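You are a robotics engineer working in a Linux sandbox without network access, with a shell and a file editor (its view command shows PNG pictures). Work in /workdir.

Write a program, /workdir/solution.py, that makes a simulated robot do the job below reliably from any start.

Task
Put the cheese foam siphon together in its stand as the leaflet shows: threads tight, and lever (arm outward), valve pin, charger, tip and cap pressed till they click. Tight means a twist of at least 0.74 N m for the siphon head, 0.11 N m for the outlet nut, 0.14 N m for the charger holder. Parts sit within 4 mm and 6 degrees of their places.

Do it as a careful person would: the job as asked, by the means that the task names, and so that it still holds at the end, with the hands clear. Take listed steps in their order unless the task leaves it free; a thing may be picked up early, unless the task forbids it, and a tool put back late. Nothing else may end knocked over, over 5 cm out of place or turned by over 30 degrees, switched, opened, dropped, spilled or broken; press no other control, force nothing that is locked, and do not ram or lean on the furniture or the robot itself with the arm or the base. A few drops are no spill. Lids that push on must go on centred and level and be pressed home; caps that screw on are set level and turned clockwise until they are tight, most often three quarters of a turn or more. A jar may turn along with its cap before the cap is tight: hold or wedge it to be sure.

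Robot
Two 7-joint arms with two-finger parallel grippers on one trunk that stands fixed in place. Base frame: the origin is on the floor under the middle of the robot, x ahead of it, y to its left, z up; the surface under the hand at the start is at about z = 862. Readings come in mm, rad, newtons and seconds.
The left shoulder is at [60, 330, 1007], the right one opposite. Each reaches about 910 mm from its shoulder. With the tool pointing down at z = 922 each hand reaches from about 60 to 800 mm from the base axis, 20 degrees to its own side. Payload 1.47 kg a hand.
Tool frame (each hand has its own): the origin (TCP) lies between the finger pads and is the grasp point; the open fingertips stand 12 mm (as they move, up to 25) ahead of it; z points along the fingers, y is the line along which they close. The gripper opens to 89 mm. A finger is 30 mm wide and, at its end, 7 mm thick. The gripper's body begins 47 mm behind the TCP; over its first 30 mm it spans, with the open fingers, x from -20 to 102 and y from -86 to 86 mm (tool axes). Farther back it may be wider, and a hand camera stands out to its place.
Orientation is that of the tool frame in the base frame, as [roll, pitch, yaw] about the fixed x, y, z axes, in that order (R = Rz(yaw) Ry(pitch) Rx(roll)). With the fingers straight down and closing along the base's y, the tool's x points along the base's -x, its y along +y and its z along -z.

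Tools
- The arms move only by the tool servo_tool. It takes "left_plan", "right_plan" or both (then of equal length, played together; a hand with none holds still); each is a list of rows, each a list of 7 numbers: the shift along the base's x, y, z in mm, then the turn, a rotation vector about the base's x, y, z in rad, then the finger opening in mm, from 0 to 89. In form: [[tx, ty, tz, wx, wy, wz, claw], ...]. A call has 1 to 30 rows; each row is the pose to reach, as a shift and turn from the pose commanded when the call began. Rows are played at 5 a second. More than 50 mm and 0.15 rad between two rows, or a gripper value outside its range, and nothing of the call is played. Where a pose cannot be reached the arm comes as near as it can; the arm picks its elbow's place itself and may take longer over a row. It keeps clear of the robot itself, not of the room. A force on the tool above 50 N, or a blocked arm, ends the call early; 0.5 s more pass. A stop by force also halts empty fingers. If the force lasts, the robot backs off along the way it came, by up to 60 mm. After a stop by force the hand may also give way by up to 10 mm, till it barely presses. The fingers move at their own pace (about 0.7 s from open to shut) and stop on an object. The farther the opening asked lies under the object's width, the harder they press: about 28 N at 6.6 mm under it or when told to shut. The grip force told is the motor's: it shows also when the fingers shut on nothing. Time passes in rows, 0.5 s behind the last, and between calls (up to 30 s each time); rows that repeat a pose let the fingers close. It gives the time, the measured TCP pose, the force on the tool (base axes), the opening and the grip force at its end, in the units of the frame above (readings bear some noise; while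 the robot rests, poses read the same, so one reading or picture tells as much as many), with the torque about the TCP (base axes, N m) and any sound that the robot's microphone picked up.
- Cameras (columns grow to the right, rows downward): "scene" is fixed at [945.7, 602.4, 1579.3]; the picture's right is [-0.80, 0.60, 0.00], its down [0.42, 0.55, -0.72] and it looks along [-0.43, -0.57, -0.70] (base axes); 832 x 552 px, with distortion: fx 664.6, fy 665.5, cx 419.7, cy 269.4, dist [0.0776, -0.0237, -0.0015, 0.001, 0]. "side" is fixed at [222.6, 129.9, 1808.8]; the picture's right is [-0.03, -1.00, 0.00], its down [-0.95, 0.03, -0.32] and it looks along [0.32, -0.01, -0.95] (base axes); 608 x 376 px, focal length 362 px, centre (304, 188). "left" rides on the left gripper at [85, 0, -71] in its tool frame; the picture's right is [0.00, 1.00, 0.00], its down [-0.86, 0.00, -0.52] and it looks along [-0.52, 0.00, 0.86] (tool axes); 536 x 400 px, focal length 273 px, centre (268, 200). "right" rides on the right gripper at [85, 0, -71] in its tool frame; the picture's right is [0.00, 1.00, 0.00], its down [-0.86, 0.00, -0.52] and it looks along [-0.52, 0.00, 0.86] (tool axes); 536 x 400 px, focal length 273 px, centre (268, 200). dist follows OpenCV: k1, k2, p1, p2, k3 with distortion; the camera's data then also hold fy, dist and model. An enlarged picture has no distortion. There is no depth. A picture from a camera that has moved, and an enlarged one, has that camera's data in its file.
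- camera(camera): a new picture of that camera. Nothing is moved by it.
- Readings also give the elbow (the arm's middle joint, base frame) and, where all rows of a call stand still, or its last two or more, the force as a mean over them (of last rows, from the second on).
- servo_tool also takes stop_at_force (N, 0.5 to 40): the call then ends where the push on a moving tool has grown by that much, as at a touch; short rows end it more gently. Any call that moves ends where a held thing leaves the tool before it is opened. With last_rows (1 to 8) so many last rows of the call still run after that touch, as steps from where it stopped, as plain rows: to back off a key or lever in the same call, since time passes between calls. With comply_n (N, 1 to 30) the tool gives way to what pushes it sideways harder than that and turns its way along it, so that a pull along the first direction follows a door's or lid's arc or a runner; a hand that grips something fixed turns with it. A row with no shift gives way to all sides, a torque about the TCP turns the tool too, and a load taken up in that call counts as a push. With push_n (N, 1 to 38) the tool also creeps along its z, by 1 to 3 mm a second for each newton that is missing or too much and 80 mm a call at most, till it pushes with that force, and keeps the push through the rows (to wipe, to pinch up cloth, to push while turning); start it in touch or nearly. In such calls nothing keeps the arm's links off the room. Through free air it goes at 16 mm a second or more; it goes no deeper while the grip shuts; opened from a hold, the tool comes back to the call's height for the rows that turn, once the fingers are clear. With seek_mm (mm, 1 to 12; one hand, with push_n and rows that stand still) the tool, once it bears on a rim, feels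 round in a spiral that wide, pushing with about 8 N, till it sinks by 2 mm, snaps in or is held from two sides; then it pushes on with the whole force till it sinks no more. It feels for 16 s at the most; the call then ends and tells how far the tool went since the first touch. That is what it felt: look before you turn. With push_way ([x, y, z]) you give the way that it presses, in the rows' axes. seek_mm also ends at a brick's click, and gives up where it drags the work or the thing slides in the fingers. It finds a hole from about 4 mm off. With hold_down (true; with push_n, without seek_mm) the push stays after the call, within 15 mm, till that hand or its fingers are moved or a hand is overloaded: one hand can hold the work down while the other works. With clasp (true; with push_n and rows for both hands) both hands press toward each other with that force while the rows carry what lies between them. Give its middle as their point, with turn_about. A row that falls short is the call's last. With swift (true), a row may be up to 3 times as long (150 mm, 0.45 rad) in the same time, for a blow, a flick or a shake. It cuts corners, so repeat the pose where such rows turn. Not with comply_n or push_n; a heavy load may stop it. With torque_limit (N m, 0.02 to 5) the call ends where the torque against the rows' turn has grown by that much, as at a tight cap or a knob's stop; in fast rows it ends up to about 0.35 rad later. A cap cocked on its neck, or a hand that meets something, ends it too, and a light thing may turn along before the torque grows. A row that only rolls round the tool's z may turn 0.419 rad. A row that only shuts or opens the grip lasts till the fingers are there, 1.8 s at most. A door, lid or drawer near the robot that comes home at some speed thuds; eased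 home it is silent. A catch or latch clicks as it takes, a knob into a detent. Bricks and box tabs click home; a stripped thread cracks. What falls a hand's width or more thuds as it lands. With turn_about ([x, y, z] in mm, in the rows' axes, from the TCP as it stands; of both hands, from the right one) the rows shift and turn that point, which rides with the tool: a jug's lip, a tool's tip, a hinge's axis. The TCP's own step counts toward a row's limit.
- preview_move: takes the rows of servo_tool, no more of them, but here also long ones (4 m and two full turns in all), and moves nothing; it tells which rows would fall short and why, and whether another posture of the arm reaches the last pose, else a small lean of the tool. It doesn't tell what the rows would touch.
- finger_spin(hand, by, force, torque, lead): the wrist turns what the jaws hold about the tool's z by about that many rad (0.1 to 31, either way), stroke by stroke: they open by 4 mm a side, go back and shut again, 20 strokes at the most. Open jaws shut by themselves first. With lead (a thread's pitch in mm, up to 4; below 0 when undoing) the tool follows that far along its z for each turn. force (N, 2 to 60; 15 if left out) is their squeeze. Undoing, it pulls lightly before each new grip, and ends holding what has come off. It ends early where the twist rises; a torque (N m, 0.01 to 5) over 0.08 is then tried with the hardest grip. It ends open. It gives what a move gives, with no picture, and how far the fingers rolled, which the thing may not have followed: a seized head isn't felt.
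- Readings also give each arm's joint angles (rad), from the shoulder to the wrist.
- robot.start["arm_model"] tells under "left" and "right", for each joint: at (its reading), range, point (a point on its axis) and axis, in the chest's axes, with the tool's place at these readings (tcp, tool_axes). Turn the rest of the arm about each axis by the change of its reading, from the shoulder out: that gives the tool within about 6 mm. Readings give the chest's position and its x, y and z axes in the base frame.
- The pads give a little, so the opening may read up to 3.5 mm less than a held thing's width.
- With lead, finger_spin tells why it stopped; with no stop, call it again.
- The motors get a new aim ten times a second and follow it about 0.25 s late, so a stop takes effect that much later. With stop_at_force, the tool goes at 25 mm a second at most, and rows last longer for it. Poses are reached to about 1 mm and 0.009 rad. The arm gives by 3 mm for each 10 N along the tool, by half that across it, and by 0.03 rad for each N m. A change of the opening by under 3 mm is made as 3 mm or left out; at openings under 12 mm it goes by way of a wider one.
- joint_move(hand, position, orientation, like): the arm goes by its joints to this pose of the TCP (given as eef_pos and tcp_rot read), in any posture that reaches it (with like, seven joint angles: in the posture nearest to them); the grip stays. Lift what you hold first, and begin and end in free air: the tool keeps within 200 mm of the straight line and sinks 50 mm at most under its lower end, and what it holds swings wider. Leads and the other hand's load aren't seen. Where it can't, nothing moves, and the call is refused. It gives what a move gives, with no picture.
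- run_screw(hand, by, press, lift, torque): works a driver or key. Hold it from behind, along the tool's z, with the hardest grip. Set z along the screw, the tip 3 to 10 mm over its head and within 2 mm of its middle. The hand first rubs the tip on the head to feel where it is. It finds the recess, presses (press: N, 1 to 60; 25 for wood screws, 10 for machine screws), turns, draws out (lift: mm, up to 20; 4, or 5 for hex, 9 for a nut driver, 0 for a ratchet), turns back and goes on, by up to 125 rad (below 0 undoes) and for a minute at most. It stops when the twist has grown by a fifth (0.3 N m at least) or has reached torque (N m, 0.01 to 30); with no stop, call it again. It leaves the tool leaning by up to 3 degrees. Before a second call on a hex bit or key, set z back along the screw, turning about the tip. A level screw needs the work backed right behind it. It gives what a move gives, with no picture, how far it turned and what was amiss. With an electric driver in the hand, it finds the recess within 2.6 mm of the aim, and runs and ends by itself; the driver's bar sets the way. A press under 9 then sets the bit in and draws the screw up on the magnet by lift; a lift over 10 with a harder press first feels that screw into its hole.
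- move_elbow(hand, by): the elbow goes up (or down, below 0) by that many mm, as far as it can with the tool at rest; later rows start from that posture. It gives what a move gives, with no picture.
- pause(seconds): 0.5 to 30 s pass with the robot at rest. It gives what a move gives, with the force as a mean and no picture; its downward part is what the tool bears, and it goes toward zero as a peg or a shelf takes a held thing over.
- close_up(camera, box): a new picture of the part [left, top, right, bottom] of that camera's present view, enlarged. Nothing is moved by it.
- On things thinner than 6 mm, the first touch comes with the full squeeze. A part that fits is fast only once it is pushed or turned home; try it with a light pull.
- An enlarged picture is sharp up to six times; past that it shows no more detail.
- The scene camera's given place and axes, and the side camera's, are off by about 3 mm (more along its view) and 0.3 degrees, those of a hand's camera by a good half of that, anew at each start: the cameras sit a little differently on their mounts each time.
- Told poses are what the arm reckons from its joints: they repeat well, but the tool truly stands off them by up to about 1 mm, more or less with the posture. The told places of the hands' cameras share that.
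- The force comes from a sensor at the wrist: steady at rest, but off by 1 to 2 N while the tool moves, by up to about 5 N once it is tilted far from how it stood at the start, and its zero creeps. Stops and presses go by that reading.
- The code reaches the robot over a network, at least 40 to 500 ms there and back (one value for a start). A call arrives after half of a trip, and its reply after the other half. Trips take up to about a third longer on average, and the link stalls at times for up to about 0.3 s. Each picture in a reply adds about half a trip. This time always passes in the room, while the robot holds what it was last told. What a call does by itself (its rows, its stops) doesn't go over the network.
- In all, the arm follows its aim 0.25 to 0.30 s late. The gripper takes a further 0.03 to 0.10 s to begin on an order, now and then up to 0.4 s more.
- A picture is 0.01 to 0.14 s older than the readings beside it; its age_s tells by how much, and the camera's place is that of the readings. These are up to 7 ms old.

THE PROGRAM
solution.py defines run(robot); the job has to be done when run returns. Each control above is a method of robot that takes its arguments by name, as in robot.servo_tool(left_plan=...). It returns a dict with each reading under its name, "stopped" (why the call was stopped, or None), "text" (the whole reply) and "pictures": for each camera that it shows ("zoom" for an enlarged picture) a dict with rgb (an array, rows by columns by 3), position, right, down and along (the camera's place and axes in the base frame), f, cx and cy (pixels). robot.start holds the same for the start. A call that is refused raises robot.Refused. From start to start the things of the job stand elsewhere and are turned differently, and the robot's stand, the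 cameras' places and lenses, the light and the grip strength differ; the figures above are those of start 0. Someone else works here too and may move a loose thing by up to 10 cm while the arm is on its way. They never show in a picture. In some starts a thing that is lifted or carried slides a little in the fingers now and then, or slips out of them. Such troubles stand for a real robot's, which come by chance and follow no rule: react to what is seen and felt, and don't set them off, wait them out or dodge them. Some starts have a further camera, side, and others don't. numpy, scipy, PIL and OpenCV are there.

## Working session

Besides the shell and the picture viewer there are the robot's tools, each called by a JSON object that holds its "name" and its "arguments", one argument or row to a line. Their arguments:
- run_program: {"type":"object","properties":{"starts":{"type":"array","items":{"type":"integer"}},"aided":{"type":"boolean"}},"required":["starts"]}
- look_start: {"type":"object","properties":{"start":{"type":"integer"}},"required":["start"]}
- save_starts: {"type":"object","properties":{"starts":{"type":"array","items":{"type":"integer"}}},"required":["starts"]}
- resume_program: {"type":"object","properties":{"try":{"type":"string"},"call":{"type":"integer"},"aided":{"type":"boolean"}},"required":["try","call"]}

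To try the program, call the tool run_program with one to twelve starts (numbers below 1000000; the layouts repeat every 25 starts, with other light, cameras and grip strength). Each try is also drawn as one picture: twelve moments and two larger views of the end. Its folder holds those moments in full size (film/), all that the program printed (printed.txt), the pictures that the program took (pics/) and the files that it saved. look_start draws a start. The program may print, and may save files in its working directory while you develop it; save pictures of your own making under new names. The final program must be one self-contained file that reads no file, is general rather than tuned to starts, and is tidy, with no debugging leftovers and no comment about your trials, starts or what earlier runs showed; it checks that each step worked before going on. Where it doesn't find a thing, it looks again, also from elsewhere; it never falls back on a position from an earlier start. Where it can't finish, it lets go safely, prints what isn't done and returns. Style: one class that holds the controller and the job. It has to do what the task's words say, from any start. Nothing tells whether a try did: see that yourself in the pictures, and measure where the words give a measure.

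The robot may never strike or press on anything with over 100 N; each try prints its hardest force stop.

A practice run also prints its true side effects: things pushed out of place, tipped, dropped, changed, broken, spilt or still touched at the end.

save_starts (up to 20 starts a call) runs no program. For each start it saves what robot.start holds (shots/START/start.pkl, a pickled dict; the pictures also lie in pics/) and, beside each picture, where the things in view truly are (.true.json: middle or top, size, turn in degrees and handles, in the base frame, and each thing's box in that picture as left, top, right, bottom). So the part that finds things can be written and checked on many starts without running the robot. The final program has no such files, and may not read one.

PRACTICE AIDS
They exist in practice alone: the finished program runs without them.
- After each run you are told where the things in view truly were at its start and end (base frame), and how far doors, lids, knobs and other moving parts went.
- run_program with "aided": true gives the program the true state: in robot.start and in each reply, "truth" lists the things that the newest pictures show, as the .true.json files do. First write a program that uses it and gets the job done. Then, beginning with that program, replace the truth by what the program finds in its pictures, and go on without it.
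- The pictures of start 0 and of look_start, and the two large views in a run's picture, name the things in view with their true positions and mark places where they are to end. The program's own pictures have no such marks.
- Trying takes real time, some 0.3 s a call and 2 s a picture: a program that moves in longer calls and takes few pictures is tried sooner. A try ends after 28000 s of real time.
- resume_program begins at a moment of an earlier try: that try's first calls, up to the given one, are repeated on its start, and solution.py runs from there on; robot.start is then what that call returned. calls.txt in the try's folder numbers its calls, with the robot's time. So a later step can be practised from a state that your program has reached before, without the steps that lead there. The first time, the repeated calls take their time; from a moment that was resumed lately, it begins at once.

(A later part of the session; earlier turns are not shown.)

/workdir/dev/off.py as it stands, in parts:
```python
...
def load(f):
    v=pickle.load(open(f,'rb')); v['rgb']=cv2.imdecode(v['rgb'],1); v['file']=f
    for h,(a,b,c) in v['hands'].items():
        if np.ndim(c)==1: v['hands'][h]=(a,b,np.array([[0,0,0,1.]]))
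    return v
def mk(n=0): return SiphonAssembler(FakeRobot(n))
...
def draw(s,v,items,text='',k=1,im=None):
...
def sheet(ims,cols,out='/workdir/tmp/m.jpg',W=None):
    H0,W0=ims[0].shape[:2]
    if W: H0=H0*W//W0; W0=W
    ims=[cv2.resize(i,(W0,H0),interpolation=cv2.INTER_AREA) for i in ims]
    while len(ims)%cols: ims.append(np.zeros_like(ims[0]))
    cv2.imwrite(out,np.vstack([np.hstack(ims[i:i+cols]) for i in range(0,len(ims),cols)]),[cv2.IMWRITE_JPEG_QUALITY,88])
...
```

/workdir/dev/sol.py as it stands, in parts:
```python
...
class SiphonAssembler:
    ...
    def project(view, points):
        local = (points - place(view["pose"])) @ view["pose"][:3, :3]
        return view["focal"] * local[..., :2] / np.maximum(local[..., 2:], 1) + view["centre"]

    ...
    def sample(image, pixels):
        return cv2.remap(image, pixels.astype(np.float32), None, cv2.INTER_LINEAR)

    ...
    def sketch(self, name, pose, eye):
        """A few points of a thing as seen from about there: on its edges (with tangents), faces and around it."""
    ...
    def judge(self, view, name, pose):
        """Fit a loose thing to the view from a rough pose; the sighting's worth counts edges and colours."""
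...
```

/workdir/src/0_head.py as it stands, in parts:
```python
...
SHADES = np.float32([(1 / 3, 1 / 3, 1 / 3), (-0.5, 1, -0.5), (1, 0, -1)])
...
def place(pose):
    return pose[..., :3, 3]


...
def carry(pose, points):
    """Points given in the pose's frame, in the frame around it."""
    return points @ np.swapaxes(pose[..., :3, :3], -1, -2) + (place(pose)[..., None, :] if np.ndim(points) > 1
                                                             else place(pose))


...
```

```bash
cd /workdir; cat src/7_set.py src/8_fasten.py src/9_run.py; cat dev/e5.py dev/hook.py dev/mk dev/log
```

```text
    # ------------------------------------------------------------------ setting parts in

    def adjust(self, sightings, priors):
        """The poses that suit all sightings at once, from priors (name: pose, spread); each view may be a bit off."""
        views = list({id(sighting["view"]) for sighting in sightings})
        count = 6 * len(priors) + 3 * len(views)
        normal, pull = np.eye(count), np.zeros(count)
        for sighting in sightings:
            name, view, seen = sighting["name"], sighting["view"], sighting["pose"]
            pose, spread = priors[name]
            points, pivot = carry(seen, sighting["points"]), self.middle(name, seen)
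            levers = self.levers(view, points, sighting["normals"], pivot)
            misses = (sighting["targets"] - dot(self.project(view, points), sighting["normals"])
                      + levers @ np.r_[pivot - self.middle(name, pose), twist(pose, seen)])
            rows = np.zeros((len(points), count))
            rows[:, 6 * list(priors).index(name) + np.arange(6)] = levers @ spread
            rows[:, 6 * len(priors) + 3 * views.index(id(view)) + np.arange(3)] = 0.8 * levers[:, :3]
            normal += rows.T * sighting["weights"] @ rows
            pull += rows.T * sighting["weights"] @ misses
        moves = np.linalg.solve(normal, pull)
        return {name: displaced(pose, self.extent(name)[0], spread @ moves[6 * i:6 * i + 6])
                for i, (name, (pose, spread)) in enumerate(priors.items())}

    def move_built(self, name, pose):
        """Note that this built part has the pose, and that the others have gone along."""
        change = pose @ inverse(self.poses[name])
        for other in self.built:
            self.poses[other] = change @ self.poses[other]

    def measure(self, name, pose, spread, views):
        """Fit the siphon and a part at about this pose to the views; returns the part's pose and how well both show."""
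        parent = SEATS[name][0]
        priors = {parent: (self.poses[parent], np.diag([2, 2, 1, 0.004, 0.004, 0.06 * (parent == "head")])),
                  name: (pose, spread)}
        scores = []
        for share in (1.0, 0.35):
            built = {other: self.poses[other] for other in (parent, *self.built[-5:]) if other != name}
            self.shown_at(name, pose)
            pairs = [[self.sight(view, group, np.diag([0.6] * 3 + [0] * 3) + share * priors[first][1])
                      for first, group in ((parent, built), (name, {name: pose}))] for view in views]
            scores = [min(sighting["score"] for sighting in pair) for pair in pairs]
            poses = self.adjust([sighting for pair in pairs for sighting in pair if sighting["score"] > 0.25], priors)
            self.move_built(parent, poses[parent])
            pose = poses[name]
        self.shown_at(name, pose)
        return pose, sorted(scores)[-min(len(views), 2)]

    def shown_at(self, name, pose):
        """Note the pose of a part, in a hand or not."""
        for hand, load in self.held.items():
            if load and load[0] == name:
                self.held[hand] = name, inverse(self.tool(hand)) @ pose
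                return
        self.poses[name] = pose

    def observe(self, hand, name, point, radius, earlier):
        """A view of a part and its seat by this hand's camera, from another side than the earlier views; or None."""
        scene = self.scene()
        azimuth, elevation = grid(circle(18), (0.3, 0.55, 0.8))
        sides = 2.5 * sum(np.cos(azimuth - bearing(place(view["pose"]) - point)) ** 4 for view in earlier) + 0 * azimuth
        for i, eye in enumerate(point + 190 * heading(azimuth, elevation)):
            for thing in (name, SEATS[name][0]):
                points = carry(scene[thing], self.sketch(thing, scene[thing], eye)[0])
                points = points[np.argsort(size(points - point))[:30]]
                others = {other: scene[other] for other in (name, *self.built) if other != thing}
                sides[i] += 3 * np.mean(self.hand_cut(points, eye, self.stance(OTHER[hand]))
                                        | self.hidden(points, eye, others))
            sides[i] += 0.7 * (self.mat_margin(point + (point - eye) * (point[2] - MAT_Z) / (eye[2] - point[2])) < 20)
        side, distance, roll, rise = grid(np.arange(len(sides)), (175, 235), circle(8), (0.05, 0.3))
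        tools = self.aim(hand, point, azimuth[side], elevation[side], distance, roll, rise)
        if self.opening(hand) < 80:
            self.nudge(hand, claw=89)
        if self.reach(hand, tools, sides[side] + distance / 100, room=14) is None:
            return None
        return self.shoot(hand, point, radius)

    def gather(self, hand, name, point, radius, views, count):
        """Add so many views by this hand's camera to the views."""
        for _ in range(count):
            view = self.observe(hand, name, point, radius, views)
            views = views + [view] * (view is not None)
        return views

    def offset(self, name, pose):
        """The shift and the turn that would bring a part from this pose onto its seat."""
        seat = self.seat(name)
        rotation = twist(pose, seat) if name == "lever" else np.cross(axis(pose), Z)
        return place(seat) - place(pose), rotation

    def steer(self, hand, height, **options):
        """Bring the held part to this height over its seat."""
        name, within = self.held[hand]
        pose = self.tool(hand) @ within
        by, rotation = self.offset(name, pose)
        goal = displaced(pose, np.zeros(3), np.r_[by + height * Z, rotation]) @ inverse(within)
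        return self.slide(hand, goal, **options)

    def height(self, hand):
        """How far the held part is above its seat."""
        name, within = self.held[hand]
        return -self.offset(name, self.tool(hand) @ within)[0][2]

    def line_up(self, hand):
        """Bring the held part just over its seat, and see to it that it is in line; tells whether it is."""
        name, within = self.held[hand]
        depth = SEATS[name][3]
        routes, options = self.ways_in(name, within)
        if self.reach(hand, routes[:1] if name == "lever" else routes, **options) is None or not self.holds(hand):
            return False
        self.steer(hand, depth + 12, pace=10)
        point, radius = place(self.seat(name)) + (depth + 10) * Z, max(HANDLES[name][-1][1] / 2 + 18, 34)
        views = self.gather(OTHER[hand], name, point, radius, [self.shoot(hand, point, radius)], 2)
        axes = np.kron(np.eye(2), self.tool(hand)[:3, :3])
        spread = axes @ np.diag([2.5, 1, 2.5, 0.03, 0.1, 0.03]) @ axes.T
        _, score = self.measure(name, self.scene()[name], spread, views)
        self.steer(hand, depth + 3, pace=5)
        return score > 0.25

    def lower(self, hand):
        """Ease the held part into its seat; tells whether it went in."""
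        name = self.held[hand][0]
        depth = SEATS[name][3]
        end = 3.5 if name in ("sieve", "gasket") else 0
        if not self.steer(hand, max(depth - 7, end), pace=1.2, stop_at_force=4)["stopped"] and depth - 7 > end:
            self.nudge(hand, (end - self.height(hand)) * Z, pace=1.8, stop_at_force=4)
        return self.holds(hand) and self.height(hand) < depth - 2

    # ------------------------------------------------------------------ screwing and pressing

    def holds_on_bottle(self, name):
        """Routes to hold the bottle from the side, and the options to rate them with."""
        height, lean, depth, spin = grid((58, 70, 82, 94), (1.25, 1.42, 1.57), (7, 12), circle(36))
        grips = (shift(place(self.poses["bottle"])) @ shift(0, 0, height) @ turn(Z, spin) @ turn(Y, -lean)
                 @ turn(X, np.pi) @ shift(0, 0, depth - tip_ahead(HANDLES["bottle"][1][1])))
        camera = carry(grips, box_corners(hand_boxes(0)[8:9])) - place(self.crowns(name)[0])
        swept = np.stack([0 * camera[..., 0], size(camera[..., :2]), -camera[..., 2]], -1).reshape(-1, 3)
        gaps = box_distance(swept, hand_boxes(HANDLES[name][0][1] + 10)).reshape(len(grips), -1).min(1)
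        return grips[:, None] @ shift(0, 0, (-70, -35, 0)), {
            "costs": np.clip(6 - gaps, 0, 15) / 3 + 2 / depth, "opening": 89, "room": 4,
            "ignore": (*self.built[1:], *HANDS)}

    def steady(self, hand, name):
        """Hold the bottle while a part is screwed on; tells whether the hand has it."""
        routes, options = self.holds_on_bottle(name)
        self.nudge(hand, claw=89)
        index = self.reach(hand, routes, **options)
        if index is None:
            return False
        self.slide(hand, routes[index, -1], pace=5, stop_at_force=6)
        self.nudge(hand, claw=0)
        return abs(self.opening(hand) - HANDLES["bottle"][1][1]) < 4

    def crowns(self, name):
        """Tool poses to turn a built part from above."""
        level = CROWN[name] + tip_ahead(HANDLES[name][0][1])
        return shift(place(self.poses[name]) + level * Z) @ turn(Z, circle(24)) @ turn(X, np.pi)

    def crown(self, hand, name, stroke):
        """Put the open fingers round a built part from above; returns how much of the stroke there is room for."""
        self.nudge(hand, claw=HANDLES[name][0][1] + 10)
        for angle in (stroke, stroke / 2, stroke / 4):
            steps = np.r_[shift(0, 0, [-50]), turn(Z, np.linspace(0, -1.05 * angle, 9))]
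            index = self.reach(hand, self.crowns(name)[:, None] @ steps, ignore=(name, *PARTS[1:5]), room=-4)
            if index is not None:
                goal = self.crowns(name)[index]
                self.slide(hand, goal @ shift(0, 0, -30))
                self.centre(hand, name)
                goal[:2, 3] = self.poses[name][:2, 3]
                return 0 if self.slide(hand, goal, pace=5, stop_at_force=6)["stopped"] else angle
        return 0

    def centre(self, hand, name):
        """See from this hand just where a built part stands; tells whether it is seen."""
        group = {other: self.poses[other] for other in (name, *self.built[3:])}
        view = self.close_look(hand, name, group[name])
        sighting = self.sight(view, group, np.diag([2, 2, 0.1, 0.002, 0.002, 0.06]))
        if sighting["score"] > 0.3:
            self.move_built(name, sighting["pose"])
        return sighting["score"] > 0.3

    def torque(self, hand):
        return self.state[hand + "_ft_torque"][2]

    def roll(self, hand, angle, **options):
        """Roll the downward tool round its own z; the angle counts as seen from above."""
        return self.nudge(hand, rotation=angle * Z, **{"swing": 0.4, **options})

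    def wind(self, hand, name, stroke):
        """Turn the part between the fingers clockwise, stroke by stroke, till it is tight; tells whether it is."""
        start, gap = self.joints(hand)[6], self.opening(hand)
        for _ in range(int(25 / -stroke)):
            idle = self.torque(hand)
            self.nudge(hand, claw=0)
            reply = self.roll(hand, stroke, by=0.35 * stroke * Z, swing=0.14, torque_limit=max(0.3 * TIGHT[name], 0.08))
            if reply["stopped"] or self.torque(hand) - idle > 0.08:
                for _ in range(15):
                    if self.torque(hand) - idle > 1.25 * TIGHT[name] + 0.05:
                        return True
                    self.roll(hand, -0.03)
            self.nudge(hand, claw=gap)
            self.roll(hand, (self.joints(hand)[6] - start) * JOINT_SIGNS[hand][6])
        return False

    def read_turn(self, hand):
        """See from this hand how the head's bosses stand; tells whether they are seen."""
        pose = self.poses.pop("head")
        view = self.close_look(hand, "head", pose)
        spread = np.diag([1.5, 1.5, 0.5, 0.002, 0.002, 0.1])
        best = max((self.sight(view, {"bosses": pose @ spin}, spread) for spin in turn(Z, circle(24))),
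                   key=lambda sighting: sighting["score"])
        self.poses["head"] = pose @ turn(twist(pose, best["pose"]) * Z)
        return best["score"] > 0.3

    def turn_siphon(self, hand, angle):
        """Turn head and bottle in the stand with this hand; tells whether they stand as wanted."""
        room = self.crown(hand, "head", angle / np.ceil(abs(angle) / 2))
        if not room:
            return False
        count = round(angle / room)
        gap = self.opening(hand)
        for stroke in range(count):
            if stroke:
                self.nudge(hand, rotation=-angle / count * Z)
            self.nudge(hand, claw=0)
            self.nudge(hand, rotation=angle / count * Z)
            self.nudge(hand, claw=gap)
        self.poses["head"] = self.poses["head"] @ turn(Z, angle)
        self.nudge(hand, 55 * Z)
        return self.read_turn(hand)

    def best_turn(self, hand, within):
        """How far to turn the siphon so that this hand can set the lever on, and the outlet is easy to get at."""
        routes, options = self.ways_in("lever", within)
        head = self.poses["head"]
        outlet_away = np.cos(bearing(-axis(head, 0)) + circle(24) - bearing(place(head)))
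        ranked = self.rank(hand, routes, 0.5 * outlet_away + 0.4 * (circle(24) > 0), **options)
        return wrap(circle(24)[ranked[0][1]])

    def press(self, name):
        """Press a part home from above with shut fingers."""
        top = place(self.seat(name)) + (PROFILES[name][-1][1] + tip_ahead(0)) * Z
        spin, aside = grid(circle(24), (0, -8, 8))
        tools = shift(top) @ turn(Z, spin) @ turn(X, np.pi) @ shift(aside, 0, 0)
        routes = shift(0, 0, (45, 0)) @ tools[:, None]
        options = {"costs": abs(aside) / 30, "opening": 0, "ignore": (name, *HANDS), "room": 1}
        hand = min(HANDS, key=lambda hand: min(self.rank(hand, routes, **options), default=[np.inf])[0])
        self.park(OTHER[hand])
        self.nudge(hand, claw=0)
        index = self.reach(hand, routes, **options)
        if index is None:
            return False
        before = place(self.seat(name))
        self.centre(hand, "head")
        goal = shift(place(self.seat(name)) - before) @ tools[index]
        self.slide(hand, shift((SEATS[name][3] + 2) * Z) @ goal, pace=5, stop_at_force=5)
        reply = self.slide(hand, shift(-12 * Z) @ goal, pace=1.2, stop_at_force=35)
        self.nudge(hand, 45 * Z)
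        return "click" in reply["text"]


def run(robot):
    SiphonAssembler(robot).run()
def steps(s,names):
        for name in names:
            print('=====',name)
            for k in range(3):
                c,i,g,h=min(((*s.plan_pick(name,h),h) for h in HANDS),key=lambda p:p[0])
                if name=='lever':
                    a=s.best_turn(h,inverse(s.grips(name,s.poses[name])[0][i])@s.poses[name]); print('turn',a)
                    if a:
                        n=min(HANDS,key=lambda h:size(s.shoulder[h]-place(s.poses['head']))); s.park(OTHER[n]); print(s.turn_siphon(n,a),np.degrees(bearing(axis(s.poses['head'],0)))); s.peek('head','bottle')
                if s.pick(h,name,i,g): break
            for k in range(3):
                print('line',s.line_up(h))
                ok=s.lower(h); print('lower',ok,s.height(h)); s.peek(name)
                if ok: break
                s.steer(h,SEATS[name][3]+12)
            click=False
            if name in('pin','charger','tip','cap'):
                r=s.nudge(h,-(s.height(h)+3)*Z,pace=0.8,stop_at_force=30); s.peek(name); click='click' in r['text']
            s.let_go(h); s.peek(name)
            s.poses[name]=s.seat(name)@turn(Z,bearing(axis(s.poses[name],0))-bearing(axis(s.seat(name),0))); s.built.append(name)
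            if name in('pin','charger','tip','cap','lever') and not click: print('press',s.press(name)); s.peek(name,'head')
            if name in TIGHT: scr(s,name)
def scr(s,name):
                routes,options=s.holds_on_bottle(name)
                n=min(HANDS,key=lambda h:min(s.rank(OTHER[h],routes,**options),default=[99])[0]+min(s.rank(h,shift(50*Z)@s.crowns(name),ignore=(*s.built,*HANDS)),default=[99])[0]); s.park(n)
                assert s.steady(OTHER[n],name); st=s.crown(n,name,STROKE); assert st; s.peek(name,'head','bottle')
                print('wind',s.wind(n,name,st)); s.peek(name,'head','bottle')
                s.let_go(n,55); s.let_go(OTHER[n],70)
                if name=='head': print(s.read_turn(n),np.degrees(bearing(axis(s.poses['head'],0))))
def run(robot):
    s=Dev.resumed(robot) if 'SNAP' in globals() else Dev(robot)
    try:
        if not s.built:
            views=[s.develop(c,p) for c,p in robot.start['pictures'].items()]
            s.find_mat([v for v in views if v['camera']!='side'])
            print('hunt',s.hunt(("stand","block","bottle","head","sieve","gasket","holder","charger","cap","pin","nut","tip","lever")))
            s.find_leaflet()
            for h in HANDS:
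                s.park(OTHER[h]); print('calib',s.calibrate(h),s.mount_error[h],s.err('stand',s.poses['stand']))
            s.built=['stand']
        if len(s.built)==5:
            s.calls=280; s.poses['head'][2,3]=s.seat('head')[2,3]; print(s.read_turn('left'),np.degrees(bearing(axis(s.poses['head'],0)))); s.peek('head')
            for n in PARTS[5:]: s.poses[n]=s.settled(n,s.poses[n],place(s.poses[n])+380*Z)
            s.poses['leaflet']=shift(677,-272,849)@turn(Z,-.76)@turn(Y,.52)
        steps(s,PARTS[len(s.built):])
        for h in HANDS: s.park(h)
    except Exception: traceback.print_exc(file=sys.stdout)
    finish(s)

import time, pickle, traceback, sys
np.set_printoptions(precision=2,suppress=True,linewidth=170)
def truth_pose(n,t):
    c=np.array(t['centre'],float); a=np.radians(t['yaw']); H=t['size'][2]
    if n=='leaflet': return shift(c[0],c[1],850)@turn(Z,a+np.pi/2)@shift(-96,0,2)@turn(Y,LEAFLET_LEAN)
    if t['tilt']<30 and n!='lever': return shift(c-H/2*Z)@turn(Z,a)
    if n=='lever': return shift(c)@turn(Z,a-np.radians(22.5)+np.pi)@turn(X,-np.pi/2)@shift(-12.7,0,5)
    a+={'nut':-np.pi/2,'pin':-np.pi/2,'charger':np.pi}.get(n,0)
    return shift(c)@turn(Z,a)@turn(Y,np.pi/2)@shift(0,0,-H/2)
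class Dev(SiphonAssembler):
    verbose=False
    def __init__(s,robot):
        s.truth={}; s.snaps={}; s.n=0; s.calls=0; s.tag=''; s.t0=time.time(); s.tcall=0
        super().__init__(robot); s.jot(robot.start)
    def jot(s,r):
        for t in r.get('truth') or []: s.truth[t['name'].split()[-1]]=t
    def tr(s,*names):
        for n in names:
            t=s.truth.get(n)
            if t: print('      truth',n,t['centre'],'yaw',t['yaw'],'tilt',t['tilt'],t['foot_top_z'])
    def snap(s):
        d={k:v for k,v in s.__dict__.items() if k not in('robot','state','cache','lenses','snaps')}
        d['lenses']={c:dict(p,rgb=p['rgb'].shape) for c,p in s.lenses.items()}
        d['state']={k:v for k,v in s.state.items() if k.startswith(HANDS)}
        s.snaps[s.calls]=pickle.dumps(d)
    @classmethod
    def resumed(c,robot):
        import base64,zlib
        s=c.__new__(c); s.__dict__.update(pickle.loads(zlib.decompress(base64.b64decode(SNAP))))
        for p in s.lenses.values(): p['rgb']=np.zeros(p['rgb'],np.uint8)
        s.robot=robot; s.state=dict(robot.start); s.cache={}; s.snaps={}; s.t0=time.time(); s.tcall=0; s.jot(robot.start)
        return s
    def peek(s,*names):
        s.command('camera',camera='scene'); s.tr(*names)
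    def measure(s,name,pose,spread,views):
        p=SEATS[name][0]; b=s.poses[p]; q,score=super().measure(name,pose,spread,views)
        print('   measure',name,[v['id'] for v in views],'score %.2f'%score,'part moved',s.middle(name,q)-s.middle(name,pose),twist(pose,q),'siphon moved',place(s.poses[p]-b),twist(b,s.poses[p])[2:],'offset',*s.offset(name,q),s.err(name,q),s.err(p,s.poses[p]))
        return q,score
    def gather(s,hand,name,*a):
        s.tag='set'+name; return super().gather(hand,name,*a)
    def command(s,control,**k):
        s.snap(); t=time.time(); s.calls+=1
        try: r=super().command(control,**k)
        except s.robot.Refused as e:
            print('#%d REFUSED'%s.calls,control,k.get('hand'),np.array(k.get('position',0)),e); s.calls-=1; raise
        s.jot(r); s.tcall+=time.time()-t
        if control in('camera','close_up'): return r
        h=k.get('hand') or ('left' if 'left_plan' in k else 'right')
        extra=[l[:230] for l in r['text'].split('\n') if not l.startswith(('clock','chest','left_','right_','left joints allow','right joints allow'))]
        f=sys._getframe(1); who=[]
        while f and len(who)<3:
            if f.f_code.co_name not in('nudge','slide','travel','reach','command','wrapper'): who.append(f.f_code.co_name)
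            f=f.f_back
        o={a:(round(b,2) if isinstance(b,float) else b) for a,b in k.items() if not a.endswith('plan') and a not in('like','position','orientation','hand','push_way','turn_about')}
        if control=='joint_move':
            d=abs(s.joints(h)-k['like']).max()
            print('#%d t%.0f %s %s jm'%(s.calls,r['clock'],'<'.join(who[:2]),h[0]),np.array(k['position']).round(),'q',s.joints(h).round(1),'DEV %.2f'%d if d>0.25 else '',*extra)
        else:
            F=lambda v,d=1:','.join('%g'%(round(float(x),d)+0) for x in v)
            row=k[h+'_plan'][-1] if control=='servo_tool' else None
            print('#%d t%.0f %s %s'%(s.calls,r['clock'],'<'.join(who[:2]),h[0]),'%s r%.2f c%.0f'%(F(row[:3]),size(np.array(row[3:6])),row[6]) if row else control,*['%s=%s'%(a[:4],b) for a,b in o.items()],'->',F(r[h+'_eef_pos']),'F',F(r[h+'_contact_force']),'M',F(r[h+'_ft_torque'],2),'w%g g%.0f'%(r[h+'_gripper_width'],r[h+'_grasp_force']),'(%.0fs)'%(time.time()-t),*[e.replace('the force on the tool changed by as much as was asked','touch').replace("; the commanded pose now lies on the row's line, as far along as the tool got",'') for e in extra])
        return r
    def develop(s,camera,picture):
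        v=super().develop(camera,picture); s.n+=1; v['id']=s.n
        d=dict(v,truth=dict(s.truth),poses=dict(s.poses),held=dict(s.held),mat=s.mat,built=list(s.built),mount_error=dict(s.mount_error),mat_colour=dict(s.mat_colour))
        d['rgb']=cv2.imencode('.png',v['rgb'])[1]
        pickle.dump(d,open('v%03d_%s_%s.pkl'%(s.n,camera,s.tag),'wb'))
        return v
    def err(s,n,pose):
        t=s.truth.get(n)
        if not t: return ''
        c=carry(pose,np.array([12.3,0,-5.3]) if n=='lever' else np.array([0,0,162.]) if n=='leaflet' else t['size'][2]/2*Z)
        return 'err %s tilt %.0f/%d'%((c-t['centre']).round(1),np.degrees(np.arccos(np.clip(pose[2,2],-1,1))),t['tilt'])
    def note(s,g):
        ok=super().note(g)
        print('   seen' if ok else '   NOT seen',g['name'],'v%s'%g.get('view',{}).get('id'),'worth %.2f score %.2f shown %.2f'%(g['worth'],g['score'],g['shown']),s.middle(g['name'],g['pose']).round(1),s.err(g['name'],g['pose']))
        return ok
    def close_look(s,c,n,p):
        s.tag=n; return super().close_look(c,n,p)
    def scan(s,c):
        s.tag='scan'; return super().scan(c)
def finish(s):
    s.snap(); pickle.dump(s.snaps,open('snaps.pkl','wb'))
    print('real %.0f s, in calls %.0f s, pictures %d'%(time.time()-s.t0,s.tcall,s.n)); print(' '*2400)
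#!/bin/bash
# mk [experiment [run call]]: build solution.py (with dev hooks if an experiment is named; with the saved state of run at call)
cd /workdir; cat src/*.py > dev/sol.py
if [ -n "$1" ]; then cat dev/sol.py dev/hook.py dev/$1.py > solution.py; else cp dev/sol.py solution.py; fi
if [ -n "$2" ]; then python3 -c "
import pickle,base64,zlib
print('SNAP=%r'%base64.b64encode(zlib.compress(pickle.load(open('runs/$2/snaps.pkl','rb'))[$3])))" >> solution.py; fi
cat dev/sol.py dev/hook.py > dev/soldev.py
python3 -m py_compile solution.py && date
#!/bin/bash
# log RUN [from] [to]: condensed log
sed -n "/${2:-.}/,/${3:-^real}/p" /workdir/runs/$1/printed.txt | grep -v '^ *$' | grep -v ' jm .*\] *$' | grep -v ' pick<.*s) *$\|observe<gather [lr] 0,0,0' | tr -s ' ' | sed 's/stopped in row/STOP/; s/ (\(left\|right\) hand)//; s/the torque grew by the amount asked; the commanded pose is now the measured one/torque/; s/<steps//; s/<scr//' | cut -c1-${W:-250}
```

```bash
cd /workdir; cat dev/off.py; dev/log 016_start12 '===== tip' | cut -c1-220; dev/log 016_start12 '===== lever' '===== pin' | tail -32 | cut -c1-230
```

```text
import sys,glob,pickle,cv2,numpy as np,time,os
sys.path.insert(0,'/workdir/dev')
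import soldev
from soldev import *
class FakeRobot:
    def __init__(s,n): s.start=pickle.load(open('/workdir/shots/%d/start.pkl'%(n%25 if n%25<20 else 0),'rb'))
    class Refused(Exception): pass
def load(f):
    v=pickle.load(open(f,'rb')); v['rgb']=cv2.imdecode(v['rgb'],1); v['file']=f
    for h,(a,b,c) in v['hands'].items():
        if np.ndim(c)==1: v['hands'][h]=(a,b,np.array([[0,0,0,1.]]))
    return v
def mk(n=0): return SiphonAssembler(FakeRobot(n))
def runs(): return sorted(glob.glob('/workdir/runs/00[67]_start*'))
def startof(r): return int(r.split('start')[-1].split('/')[0])
def draw(s,v,items,text='',k=1,im=None):
    if im is None:
        im=(255*(v['rgb'][:,:,::-1]/255.)**0.6).astype(np.uint8)
        im=cv2.resize(im,None,fx=k,fy=k,interpolation=cv2.INTER_CUBIC)
    for name,pose,col in items:
        P=carry(pose,s.outline(name,pose,place(v['pose']))[0]) if isinstance(name,str) else carry(pose,name)
        for p in (s.project(v,P)+.5)*k-.5:
            if abs(p).max()<5000: cv2.circle(im,(int(round(p[0]*16)),int(round(p[1]*16))),14,col,-1,cv2.LINE_AA,4)
    cv2.putText(im,text,(4,16),0,0.5,(0,255,255),1)
    return im
def sheet(ims,cols,out='/workdir/tmp/m.jpg',W=None):
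    H0,W0=ims[0].shape[:2]
    if W: H0=H0*W//W0; W0=W
    ims=[cv2.resize(i,(W0,H0),interpolation=cv2.INTER_AREA) for i in ims]
    while len(ims)%cols: ims.append(np.zeros_like(ims[0]))
    cv2.imwrite(out,np.vstack([np.hstack(ims[i:i+cols]) for i in range(0,len(ims),cols)]),[cv2.IMWRITE_JPEG_QUALITY,88])
def at(run,call):
    s=mk(startof(run)); d=pickle.loads(pickle.load(open('/workdir/runs/%s/snaps.pkl'%run,'rb'))[call]); d.pop('lenses')
    s.__dict__.update(d); return s
===== tip
 NOT seen tip v120 worth 0.26 score 0.32 shown 0.65 [486. -53.4 872.2] err [-36. 53.6 1.2] tilt 89/90
 NOT seen tip v114 worth 0.18 score 0.75 shown 1.00 [ 520.4 -105.8 871.8] err [-1.6 1.2 0.8] tilt 90/90
 NOT seen tip v125 worth 0.28 score 0.34 shown 0.64 [443.5 -52.3 877.8] err [-78.5 54.7 6.8] tilt 61/90
Traceback (most recent call last):
 File "solution.py", line 1587, in run
 steps(s,PARTS[len(s.built):])
 ~~~~~^^^^^^^^^^^^^^^^^^^^^^^^
 File "solution.py", line 1547, in steps
 c,i,g,h=min(((*s.plan_pick(name,h),h) for h in HANDS),key=lambda p:p[0])
 ~~~^^^^^^^^^^^^^^^^^^^^^^^^^^^^^^^^^^^^^^^^^^^^^^^^^^^^^^^^^^^^^
 File "solution.py", line 1547, in <genexpr>
 c,i,g,h=min(((*s.plan_pick(name,h),h) for h in HANDS),key=lambda p:p[0])
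 ~~~~~~~~~~~^^^^^^^^
 File "solution.py", line 1133, in plan_pick
 pose = self.poses[name]
 ~~~~~~~~~~^^^^^^
KeyError: 'tip'
real 1012 s, in calls 973 s, pictures 125
#284 t398 crown<turn_siphon r 0,0,0 r0.00 c68 -> 398.5,24.2,952.6 F 0.2,0.2,0.2 M 0,0.02,-0.03 w68 g0 (1s)
#285 REFUSED joint_move right [330.44 64.96 952.81] it found no way there; nothing moved
#285 REFUSED joint_move right [330.44 64.96 952.81] it found no way there; nothing moved
#288 t406 crown<turn_siphon r 0.2,-0.4,-19.7 r0.01 c68 -> 465,-16.3,1069.2 F 0.2,-0.1,0.1 M -0.01,0.04,0.01 w68 g0 (1s)
#290 t408 crown<turn_siphon r -1.1,1.4,-30.6 r0.01 c68 stop=6 -> 464.4,-15.1,1038 F 0.2,0.1,0.5 M -0.02,0.03,0.01 w68 g0 (2s)
#291 t410 turn_siphon r 0,0,0 r0.00 c0 -> 464.2,-15.3,1038.2 F -0.2,-0.5,0.5 M 0.03,0.01,0.01 w57.6 g28 (3s)
#292 t411 turn_siphon r 0,0,0 r0.52 c0 -> 464.5,-15.1,1038.2 F 0.6,0.3,0.4 M 0.19,-0.08,-0.01 w57.6 g28 (4s)
#293 t412 turn_siphon r 0,0,0 r0.00 c68 -> 464.4,-15.1,1038.2 F 0,-0.3,0 M 0.04,-0.01,0.02 w68.4 g0 (1s)
#294 t413 turn_siphon r 0,0,55 r0.00 c68 -> 464.4,-14.9,1092.6 F 0.5,0.1,-0.6 M -0.01,0.07,0.02 w68.4 g0 (1s)
True -49.60966142380923
 truth head [465.0, -15.0, 1025.0] yaw -50.0 tilt 0 [1003.0, 1047.0]
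 truth bottle [465.0, -15.0, 942.0] yaw 24.0 tilt 0 [870.0, 1015.0]
 seen lever v78 worth 0.71 score 0.71 shown 1.00 [ 671.3 -195.8 867. ] err [ 0.5 -0.1 -1. ] tilt 93/93
 seen lever v79 worth 0.75 score 0.75 shown 1.00 [ 671.5 -196.1 867.6] err [ 0.7 -0.4 -0.4] tilt 93/93
#311 t440 steer<line_up r 0,0.1,-27.9 r0.00 c0 -> 411.5,-27.6,1030.4 F -0.1,0.5,0.1 M 0,0.02,-0.02 w8.4 g28 (1s)
 measure lever [80, 81, 82] score 0.55 part moved [-1.09 0.38 0.33] [ 0.03 -0.02 0.02] siphon moved [ 1.01 1.03 -0.09] [-0.] offset [ 2.79 0.41 -19.73] [-0.03 0.02 -0.02] err [ 0.1 1.4 -0.7] tilt 2/2 err [-0.1 1.2 0.3] tilt 0/0
#319 t453 steer<line_up r 2.3,0.5,-9 r0.04 c0 -> 414,-27.6,1021.4 F -0.4,0.6,0.1 M 0.01,0.03,0.02 w8.4 g28 (2s)
line True
#320 t456 steer<lower r -0.3,0.5,-9.8 r0.00 c0 stop=4 -> 413.8,-27.3,1012.8 F -0.4,0.3,2 M 0.01,-0.03,0.03 w8.4 g28 (4s)
lower True 1.2683144496456862
 truth lever [438.0, -34.0, 1032.0] yaw -50.0 tilt 0 [1017.0, 1047.0]
#322 t457 let_go r 0,0,0 r0.00 c19 -> 413.6,-27.1,1011.7 F -0.8,0,-0.3 M 0.01,0.04,0 w19.2 g0 (2s)
#323 t458 let_go r -23.6,38.2,-2.5 r0.00 c19 -> 390,12.2,1009.4 F -0.5,0.5,0 M -0.02,0,0.03 w19.2 g0 (2s)
 truth lever [438.0, -33.0, 1031.0] yaw -54.0 tilt 6 [1014.0, 1049.0]
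#325 t462 press l 0,0,0 r0.00 c0 -> 475.1,4.2,1124.8 F -0.6,0.3,0.1 M -0.08,-0.06,0.07 w0 g22 (2s)
#328 t466 press l -1,0.4,-36.1 r0.00 c0 stop=5 -> 446.3,-24.7,1078.2 F -0.2,0.3,0 M -0.04,0,0.02 w0 g22 (2s)
#329 t470 press l 0.1,-0.3,-20.5 r0.00 c0 stop=35 -> 446.7,-25.6,1070.2 F -2.9,2.6,16.2 M 0.03,0.02,0.01 w0 g22 (7s)
#330 t471 press l 0,0,45 r0.00 c0 -> 445.7,-24.9,1102.7 F -0.4,0.5,0.2 M -0.08,-0.04,0.02 w0 g23 (2s)
press False
 truth lever [438.0, -33.0, 1031.0] yaw -55.0 tilt 6 [1014.0, 1049.0]
 truth head [465.0, -15.0, 1025.0] yaw -51.0 tilt 0 [1003.0, 1047.0]
===== pin
```

```bash
cd /workdir; ls runs/016_start12/ | tail -22; cat > tmp/a.py <<'E'
import sys; sys.path.insert(0,'/workdir/dev')
from off import *
s=mk(12); ims=[]
for f in sorted(glob.glob('runs/016_start12/v11[345]*')):
    v=load(f); s.poses=v['poses']; s.mat=v['mat']; s.mat_colour=v['mat_colour']
    ims.append(draw(s,v,[('tip',s.poses['tip'],(0,0,255))],f[-20:]))
    if '114' in f:
        g=s.judge(v,'tip',s.poses['tip']); print(g['worth'],g['score'])
        _,_,faces,cols,_=s.sketch('tip',g['pose'],place(v['pose']))
        c=s.sample(v['rgb'],s.project(v,carry(g['pose'],faces))[None])[0]
        print(c[::4],s.mat_colour); print((np.log(c/s.mat_colour[v['camera']]+.08)@SHADES.T)[::4]); print(np.median(v['rgb'].reshape(-1,3),0))
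sheet(ims,3,W=536)
E
python3 tmp/a.py
```

```text
v104_right_scan.pkl
v105_right_holder.pkl
v106_right_holder.pkl
v107_right_holder.pkl
v108_right_holder.pkl
v109_right_holder.pkl
v110_right_holder.pkl
v111_left_setholder.pkl
v112_left_setholder.pkl
v113_right_holder.pkl
v114_right_tip.pkl
v115_right_scan.pkl
v116_right_tip.pkl
v117_right_tip.pkl
v118_right_tip.pkl
v119_right_tip.pkl
v120_right_tip.pkl
v121_right_tip.pkl
v122_right_tip.pkl
v123_right_tip.pkl
v124_right_tip.pkl
v125_right_tip.pkl
0.181517425209292 0.7524297774601184
[[ 71  75  68]
 [144 143 136]
 [ 75  82  74]
 [ 75  81  72]
 [ 83  83  79]
 [ 62  60  57]
 [ 84  83  77]
 [ 59  61  57]] {'left': array([145., 162., 150.], dtype=float32), 'right': array([153., 166., 152.], dtype=float32)}
[[-0.63 -0.01  0.03]
 [-0.02 -0.06  0.05]
 [-0.56  0.01  0.01]
 [-0.57  0.01  0.03]
 [-0.51 -0.05  0.04]
 [-0.78 -0.06  0.06]
 [-0.51 -0.05  0.07]
 [-0.79 -0.03  0.02]]
[124. 135. 122.]
```

View /workdir/tmp/m.jpg

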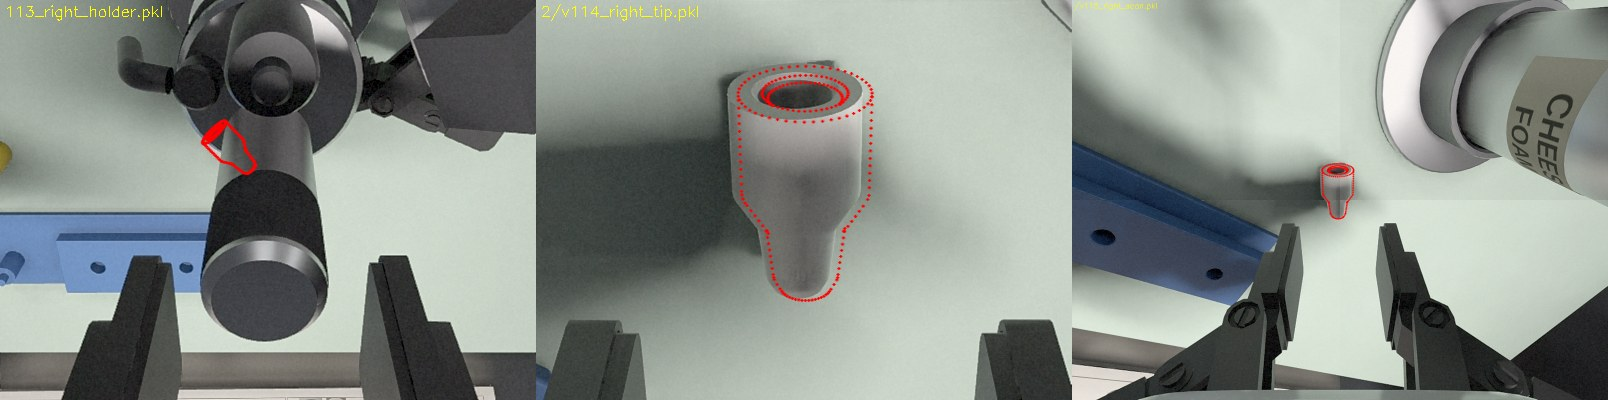

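```bash
cd /workdir; W=170 dev/log 016_start12 '===== nut' '===== charger' | grep -v ' c3[0-9] ' | tail -42 | sed 's/-> [0-9.,-]*,\([0-9.]*\) F/z\1 F/'; W=170 dev/log 016_start12 '===== holder' '===== tip' | grep 'roll<wind\|truth holder' | grep -v ' c3[0-9] ' | sed 's/-> [0-9.,-]*,\([0-9.]*\) F/z\1 F/; s/roll<wind r//; s/0,0,0 r0.03 c0//; s/w2.*//' | awk 'NR<12 || NR%3==0' | head -40
```

```text
===== nut
#372 t531 park<pick l jm [ 491. 287. 1220.] q [ 0.4 -0. -0.3 1.3 -0. 1.8 -0. ] DEV 0.27
 seen nut v90 worth 0.58 score 0.66 shown 1.00 [722.6 -45.5 874.4] err [-0.4 -0.5 1.4] tilt 89/90
 seen nut v91 worth 0.60 score 0.63 shown 1.00 [722.9 -45.9 874.8] err [-0.1 -0.9 1.8] tilt 89/90
#388 t554 steer<line_up r -0.2,-0.4,-27.9 r0.00 c0 z1110.6 F -0.5,0.9,0.2 M 0.02,0.03,0.01 w22.8 g28 (2s)
 measure nut [92, 93, 94] score 0.46 part moved [0.42 0.95 0.97] [ 0. 0. -0.02] siphon moved [1.03 0.06 0.5 ] [0.] offset [ 0.76 -1.15 -42.62] [-0. -0.01 0. ] err [-0.1 1
#397 t568 steer<line_up r 0.6,-1,-9.7 r0.01 c0 z1101.1 F -0.4,0.9,-0.1 M 0,0,-0.02 w22.8 g28 (3s)
line True
#398 t570 steer<lower r 0.2,0.3,-10.1 r0.00 c0 stop=4 z1090.7 F -0.2,0.8,0 M 0.01,0.01,-0.03 w22.8 g28 (3s)
#399 t573 lower r 0,0,-22.8 r0.00 c0 stop=4 z1073.5 F -0.2,0.3,0.7 M 0.07,-0.02,-0.05 w22.8 g27 (6s) STOP 13: touch
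lower True 5.628432819311229
 truth nut [454.0, -2.0, 1063.0] yaw 20.0 tilt 0 [1041.0, 1085.0]
 truth nut [454.0, -3.0, 1063.0] yaw 20.0 tilt 0 [1041.0, 1085.0]
#406 t583 steady r 0,0,0 r0.00 c89 z1073.2 F -0.3,0.7,0.1 M 0,0,-0.01 w88.4 g0 (1s)
#408 t588 steady r 44.8,-53.6,0.1 r0.00 c89 stop=6 z964.8 F -0.2,0.9,0.1 M 0,0.01,-0.05 w88.4 g0 (2s)
#409 t590 steady r 0,0,0 r0.00 c0 z965 F -0.4,0.9,0.4 M -0.04,-0.03,-0.01 w60.8 g28 (3s)
 truth nut [455.0, -2.0, 1063.0] yaw 22.0 tilt 0 [1041.0, 1085.0]
 truth head [466.0, -15.0, 1025.0] yaw -50.0 tilt 0 [1003.0, 1047.0]
 truth bottle [466.0, -15.0, 943.0] yaw 24.0 tilt 0 [870.0, 1015.0]
#416 t600 wind l 0,0,0 r0.00 c0 z1080.8 F 1.1,-2.1,0.8 M -0.08,-0.06,0 w23.2 g28 (4s)
#417 t607 roll<wind l 0,0,-1.3 r3.60 c0 torq=0.08 z1079.7 F 0.5,-2.8,2.2 M -0.14,-0.14,0.04 w23.2 g28 (23s)
#420 t612 wind l 0,0,0 r0.00 c0 z1079.1 F 1,-2,0.7 M -0.14,-0.03,0.04 w22.8 g28 (3s)
#421 t618 roll<wind l 0,0,-1.3 r3.60 c0 torq=0.08 z1078 F 0.8,-2.8,-0.1 M -0.22,-0.05,0.03 w22.8 g28 (23s)
#424 t623 wind l 0,0,0 r0.00 c0 z1078.1 F 0.7,-1.4,0.8 M -0.16,-0.04,0.02 w23.2 g28 (3s)
#425 t631 roll<wind l 0,0,-1.3 r3.60 c0 torq=0.08 z1077.3 F 0.3,-2.6,2.5 M -0.26,-0.09,0.04 w23.2 g28 (26s)
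#428 t635 wind l 0,0,0 r0.00 c0 z1076.5 F 0.8,-1.6,0.2 M -0.14,-0.06,0.02 w23.6 g28 (3s)
#429 t642 roll<wind l 0,0,-1.3 r3.60 c0 torq=0.08 z1075.6 F 0,-2.4,0 M -0.11,-0.03,0.02 w23.6 g28 (25s)
#432 t647 wind l 0,0,0 r0.00 c0 z1075.8 F 0.6,-1.4,0.5 M -0.12,-0.03,0 w22.8 g28 (3s)
#433 t655 roll<wind l 0,0,-1.3 r3.60 c0 torq=0.08 z1074.6 F 0.9,-2.2,2.7 M -0.13,-0.27,0.03 w22.8 g27 (29s)
#436 t660 wind l 0,0,0 r0.00 c0 z1073.9 F 0.6,-1.8,0.5 M -0.14,-0.06,0.04 w23.2 g28 (3s)
#437 t662 roll<wind l 0,0,-1.3 r3.60 c0 torq=0.08 z1073.7 F -1.1,-0.6,0.2 M -0.09,0.03,-0.11 w22.8 g28 (5s) STOP 6: torque
#438 t662 roll<wind l 0,0,0 r0.03 c0 z1073.7 F -1.1,-0.1,0.3 M -0.07,0,0.19 w22.8 g27 (3s)
wind True
 truth nut [455.0, -1.0, 1057.0] yaw 32.0 tilt 0 [1035.0, 1079.0]
 truth head [466.0, -14.0, 1025.0] yaw -49.0 tilt 0 [1003.0, 1047.0]
 truth bottle [466.0, -15.0, 943.0] yaw 24.0 tilt 0 [870.0, 1015.0]
#442 t666 let_go r 0,0,0 r0.00 c72 z965.4 F -0.2,0.6,0.2 M 0,0.02,-0.04 w71.2 g0 (2s)
#443 t668 let_go r -44.9,53.7,0.9 r0.00 c72 z966.2 F 0.2,0.6,0 M -0.02,0,-0.07 w71.2 g0 (1s)
===== charger
 truth holder [477.0, -27.0, 1080.0] yaw -63.0 tilt 0 [1041.0, 1118.0]
 truth holder [476.0, -27.0, 1080.0] yaw -63.0 tilt 0 [1041.0, 1118.0]
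 truth holder [476.0, -27.0, 1080.0] yaw -63.0 tilt 0 [1041.0, 1118.0]
#535 t811  0,0,-1.3 r3.60 c0 torq=0.08 z1112.8 F 3.3,-2.7,2.1 M -0.1,-0.22,0.04 
#539 t825  0,0,-1.3 r3.60 c0 torq=0.08 z1111.6 F 2.7,-1.4,1.4 M 0.02,0.04,0.05 
#543 t836  0,0,-1.3 r3.60 c0 torq=0.08 z1109.7 F 2.7,-1.9,0 M -0.13,-0.2,0.04 
#547 t847  0,0,-1.3 r3.60 c0 torq=0.08 z1108.8 F 3.6,-2.2,0 M -0.03,-0.06,0.02 
#551 t860  0,0,-1.3 r3.60 c0 torq=0.08 z1106.9 F 3.3,-2.5,-0.1 M -0.13,-0.16,0.02 
#555 t867  0,0,-1.3 r3.60 c0 torq=0.08 z1107.4 F 0.8,0.9,-0.1 M -0.08,0.01,-0.1 
#556 t868   z1107.4 F 0.5,0.4,-0.2 M -0.08,0,0.13 
#557 t869   z1107.4 F 0.5,0.3,-0.1 M -0.04,0.04,0.14 
#558 t870   z1107.4 F -0.1,0.1,0.6 M -0.11,0.1,0.16 
#561 t872   z1107.4 F 0.7,0.6,0.1 M -0.06,0.07,0.19 
#564 t875   z1107.4 F 0.2,0.3,-0.2 M -0.04,-0.01,0.22 
#567 t877   z1107.4 F 0.8,0.1,0.2 M -0.03,0.02,0.24 
#570 t880   z1107.4 F 0.9,0.3,-0.2 M -0.09,-0.03,0.25 
```

```bash
cd /workdir; W=170 dev/log 016_start12 '#570' '===== tip' | sed 's/-> [0-9.,-]*,\([0-9.]*\) F/z\1 F/; s/roll<wind r//; s/0,0,0 r0.03 c0//' | cut -c1-110; ls runs/016_start12 | grep -v '^v'; tail -3 runs/016_start12/calls.txt | cut -c1-300
```

```text
#570 t880   z1107.4 F 0.9,0.3,-0.2 M -0.09,-0.03,0.25 w26 g29 (3s)
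#571 t881 wind r 0,0,0 r0.00 c38 z1107.3 F -0.1,0.3,0 M -0.07,-0.02,0.01 w37.2 g0 (3s)
#572 t882  0,0,0 r0.95 c38 z1107.5 F 0.4,0.2,-0.2 M -0.05,0.06,0.02 w37.2 g0 (3s)
wind False
 truth holder [475.0, -28.0, 1074.0] yaw -64.0 tilt 0 [1035.0, 1112.0]
 truth head [465.0, -17.0, 1025.0] yaw -49.0 tilt 0 [1003.0, 1047.0]
 truth bottle [465.0, -17.0, 943.0] yaw 24.0 tilt 0 [870.0, 1015.0]
#574 t883 let_go r 0,0,0 r0.00 c48 z1107.8 F 0.2,0.3,0 M -0.07,0.04,0.01 w48.4 g0 (3s)
#575 t885 let_go r 0.1,-0.5,55 r0.00 c48 z1162.2 F 0.2,0,-0.7 M -0.03,0.02,0.02 w48.4 g0 (4s)
#576 t886 let_go l 0,0,0 r0.00 c72 z966.8 F -0.1,0.5,0.3 M -0.08,-0.02,0.06 w72 g0 (2s)
#577 t888 let_go l 22.9,62.4,22 r0.00 c72 z989.1 F -0.2,0.5,0.2 M -0.1,-0.03,0.08 w72 g0 (1s)
===== tip
calls.txt
film
film.png
pics
printed.txt
snaps.pkl
solution.py
594 901.1 s close_up
595 901.6 s close_up
596 902.1 s close_up
```

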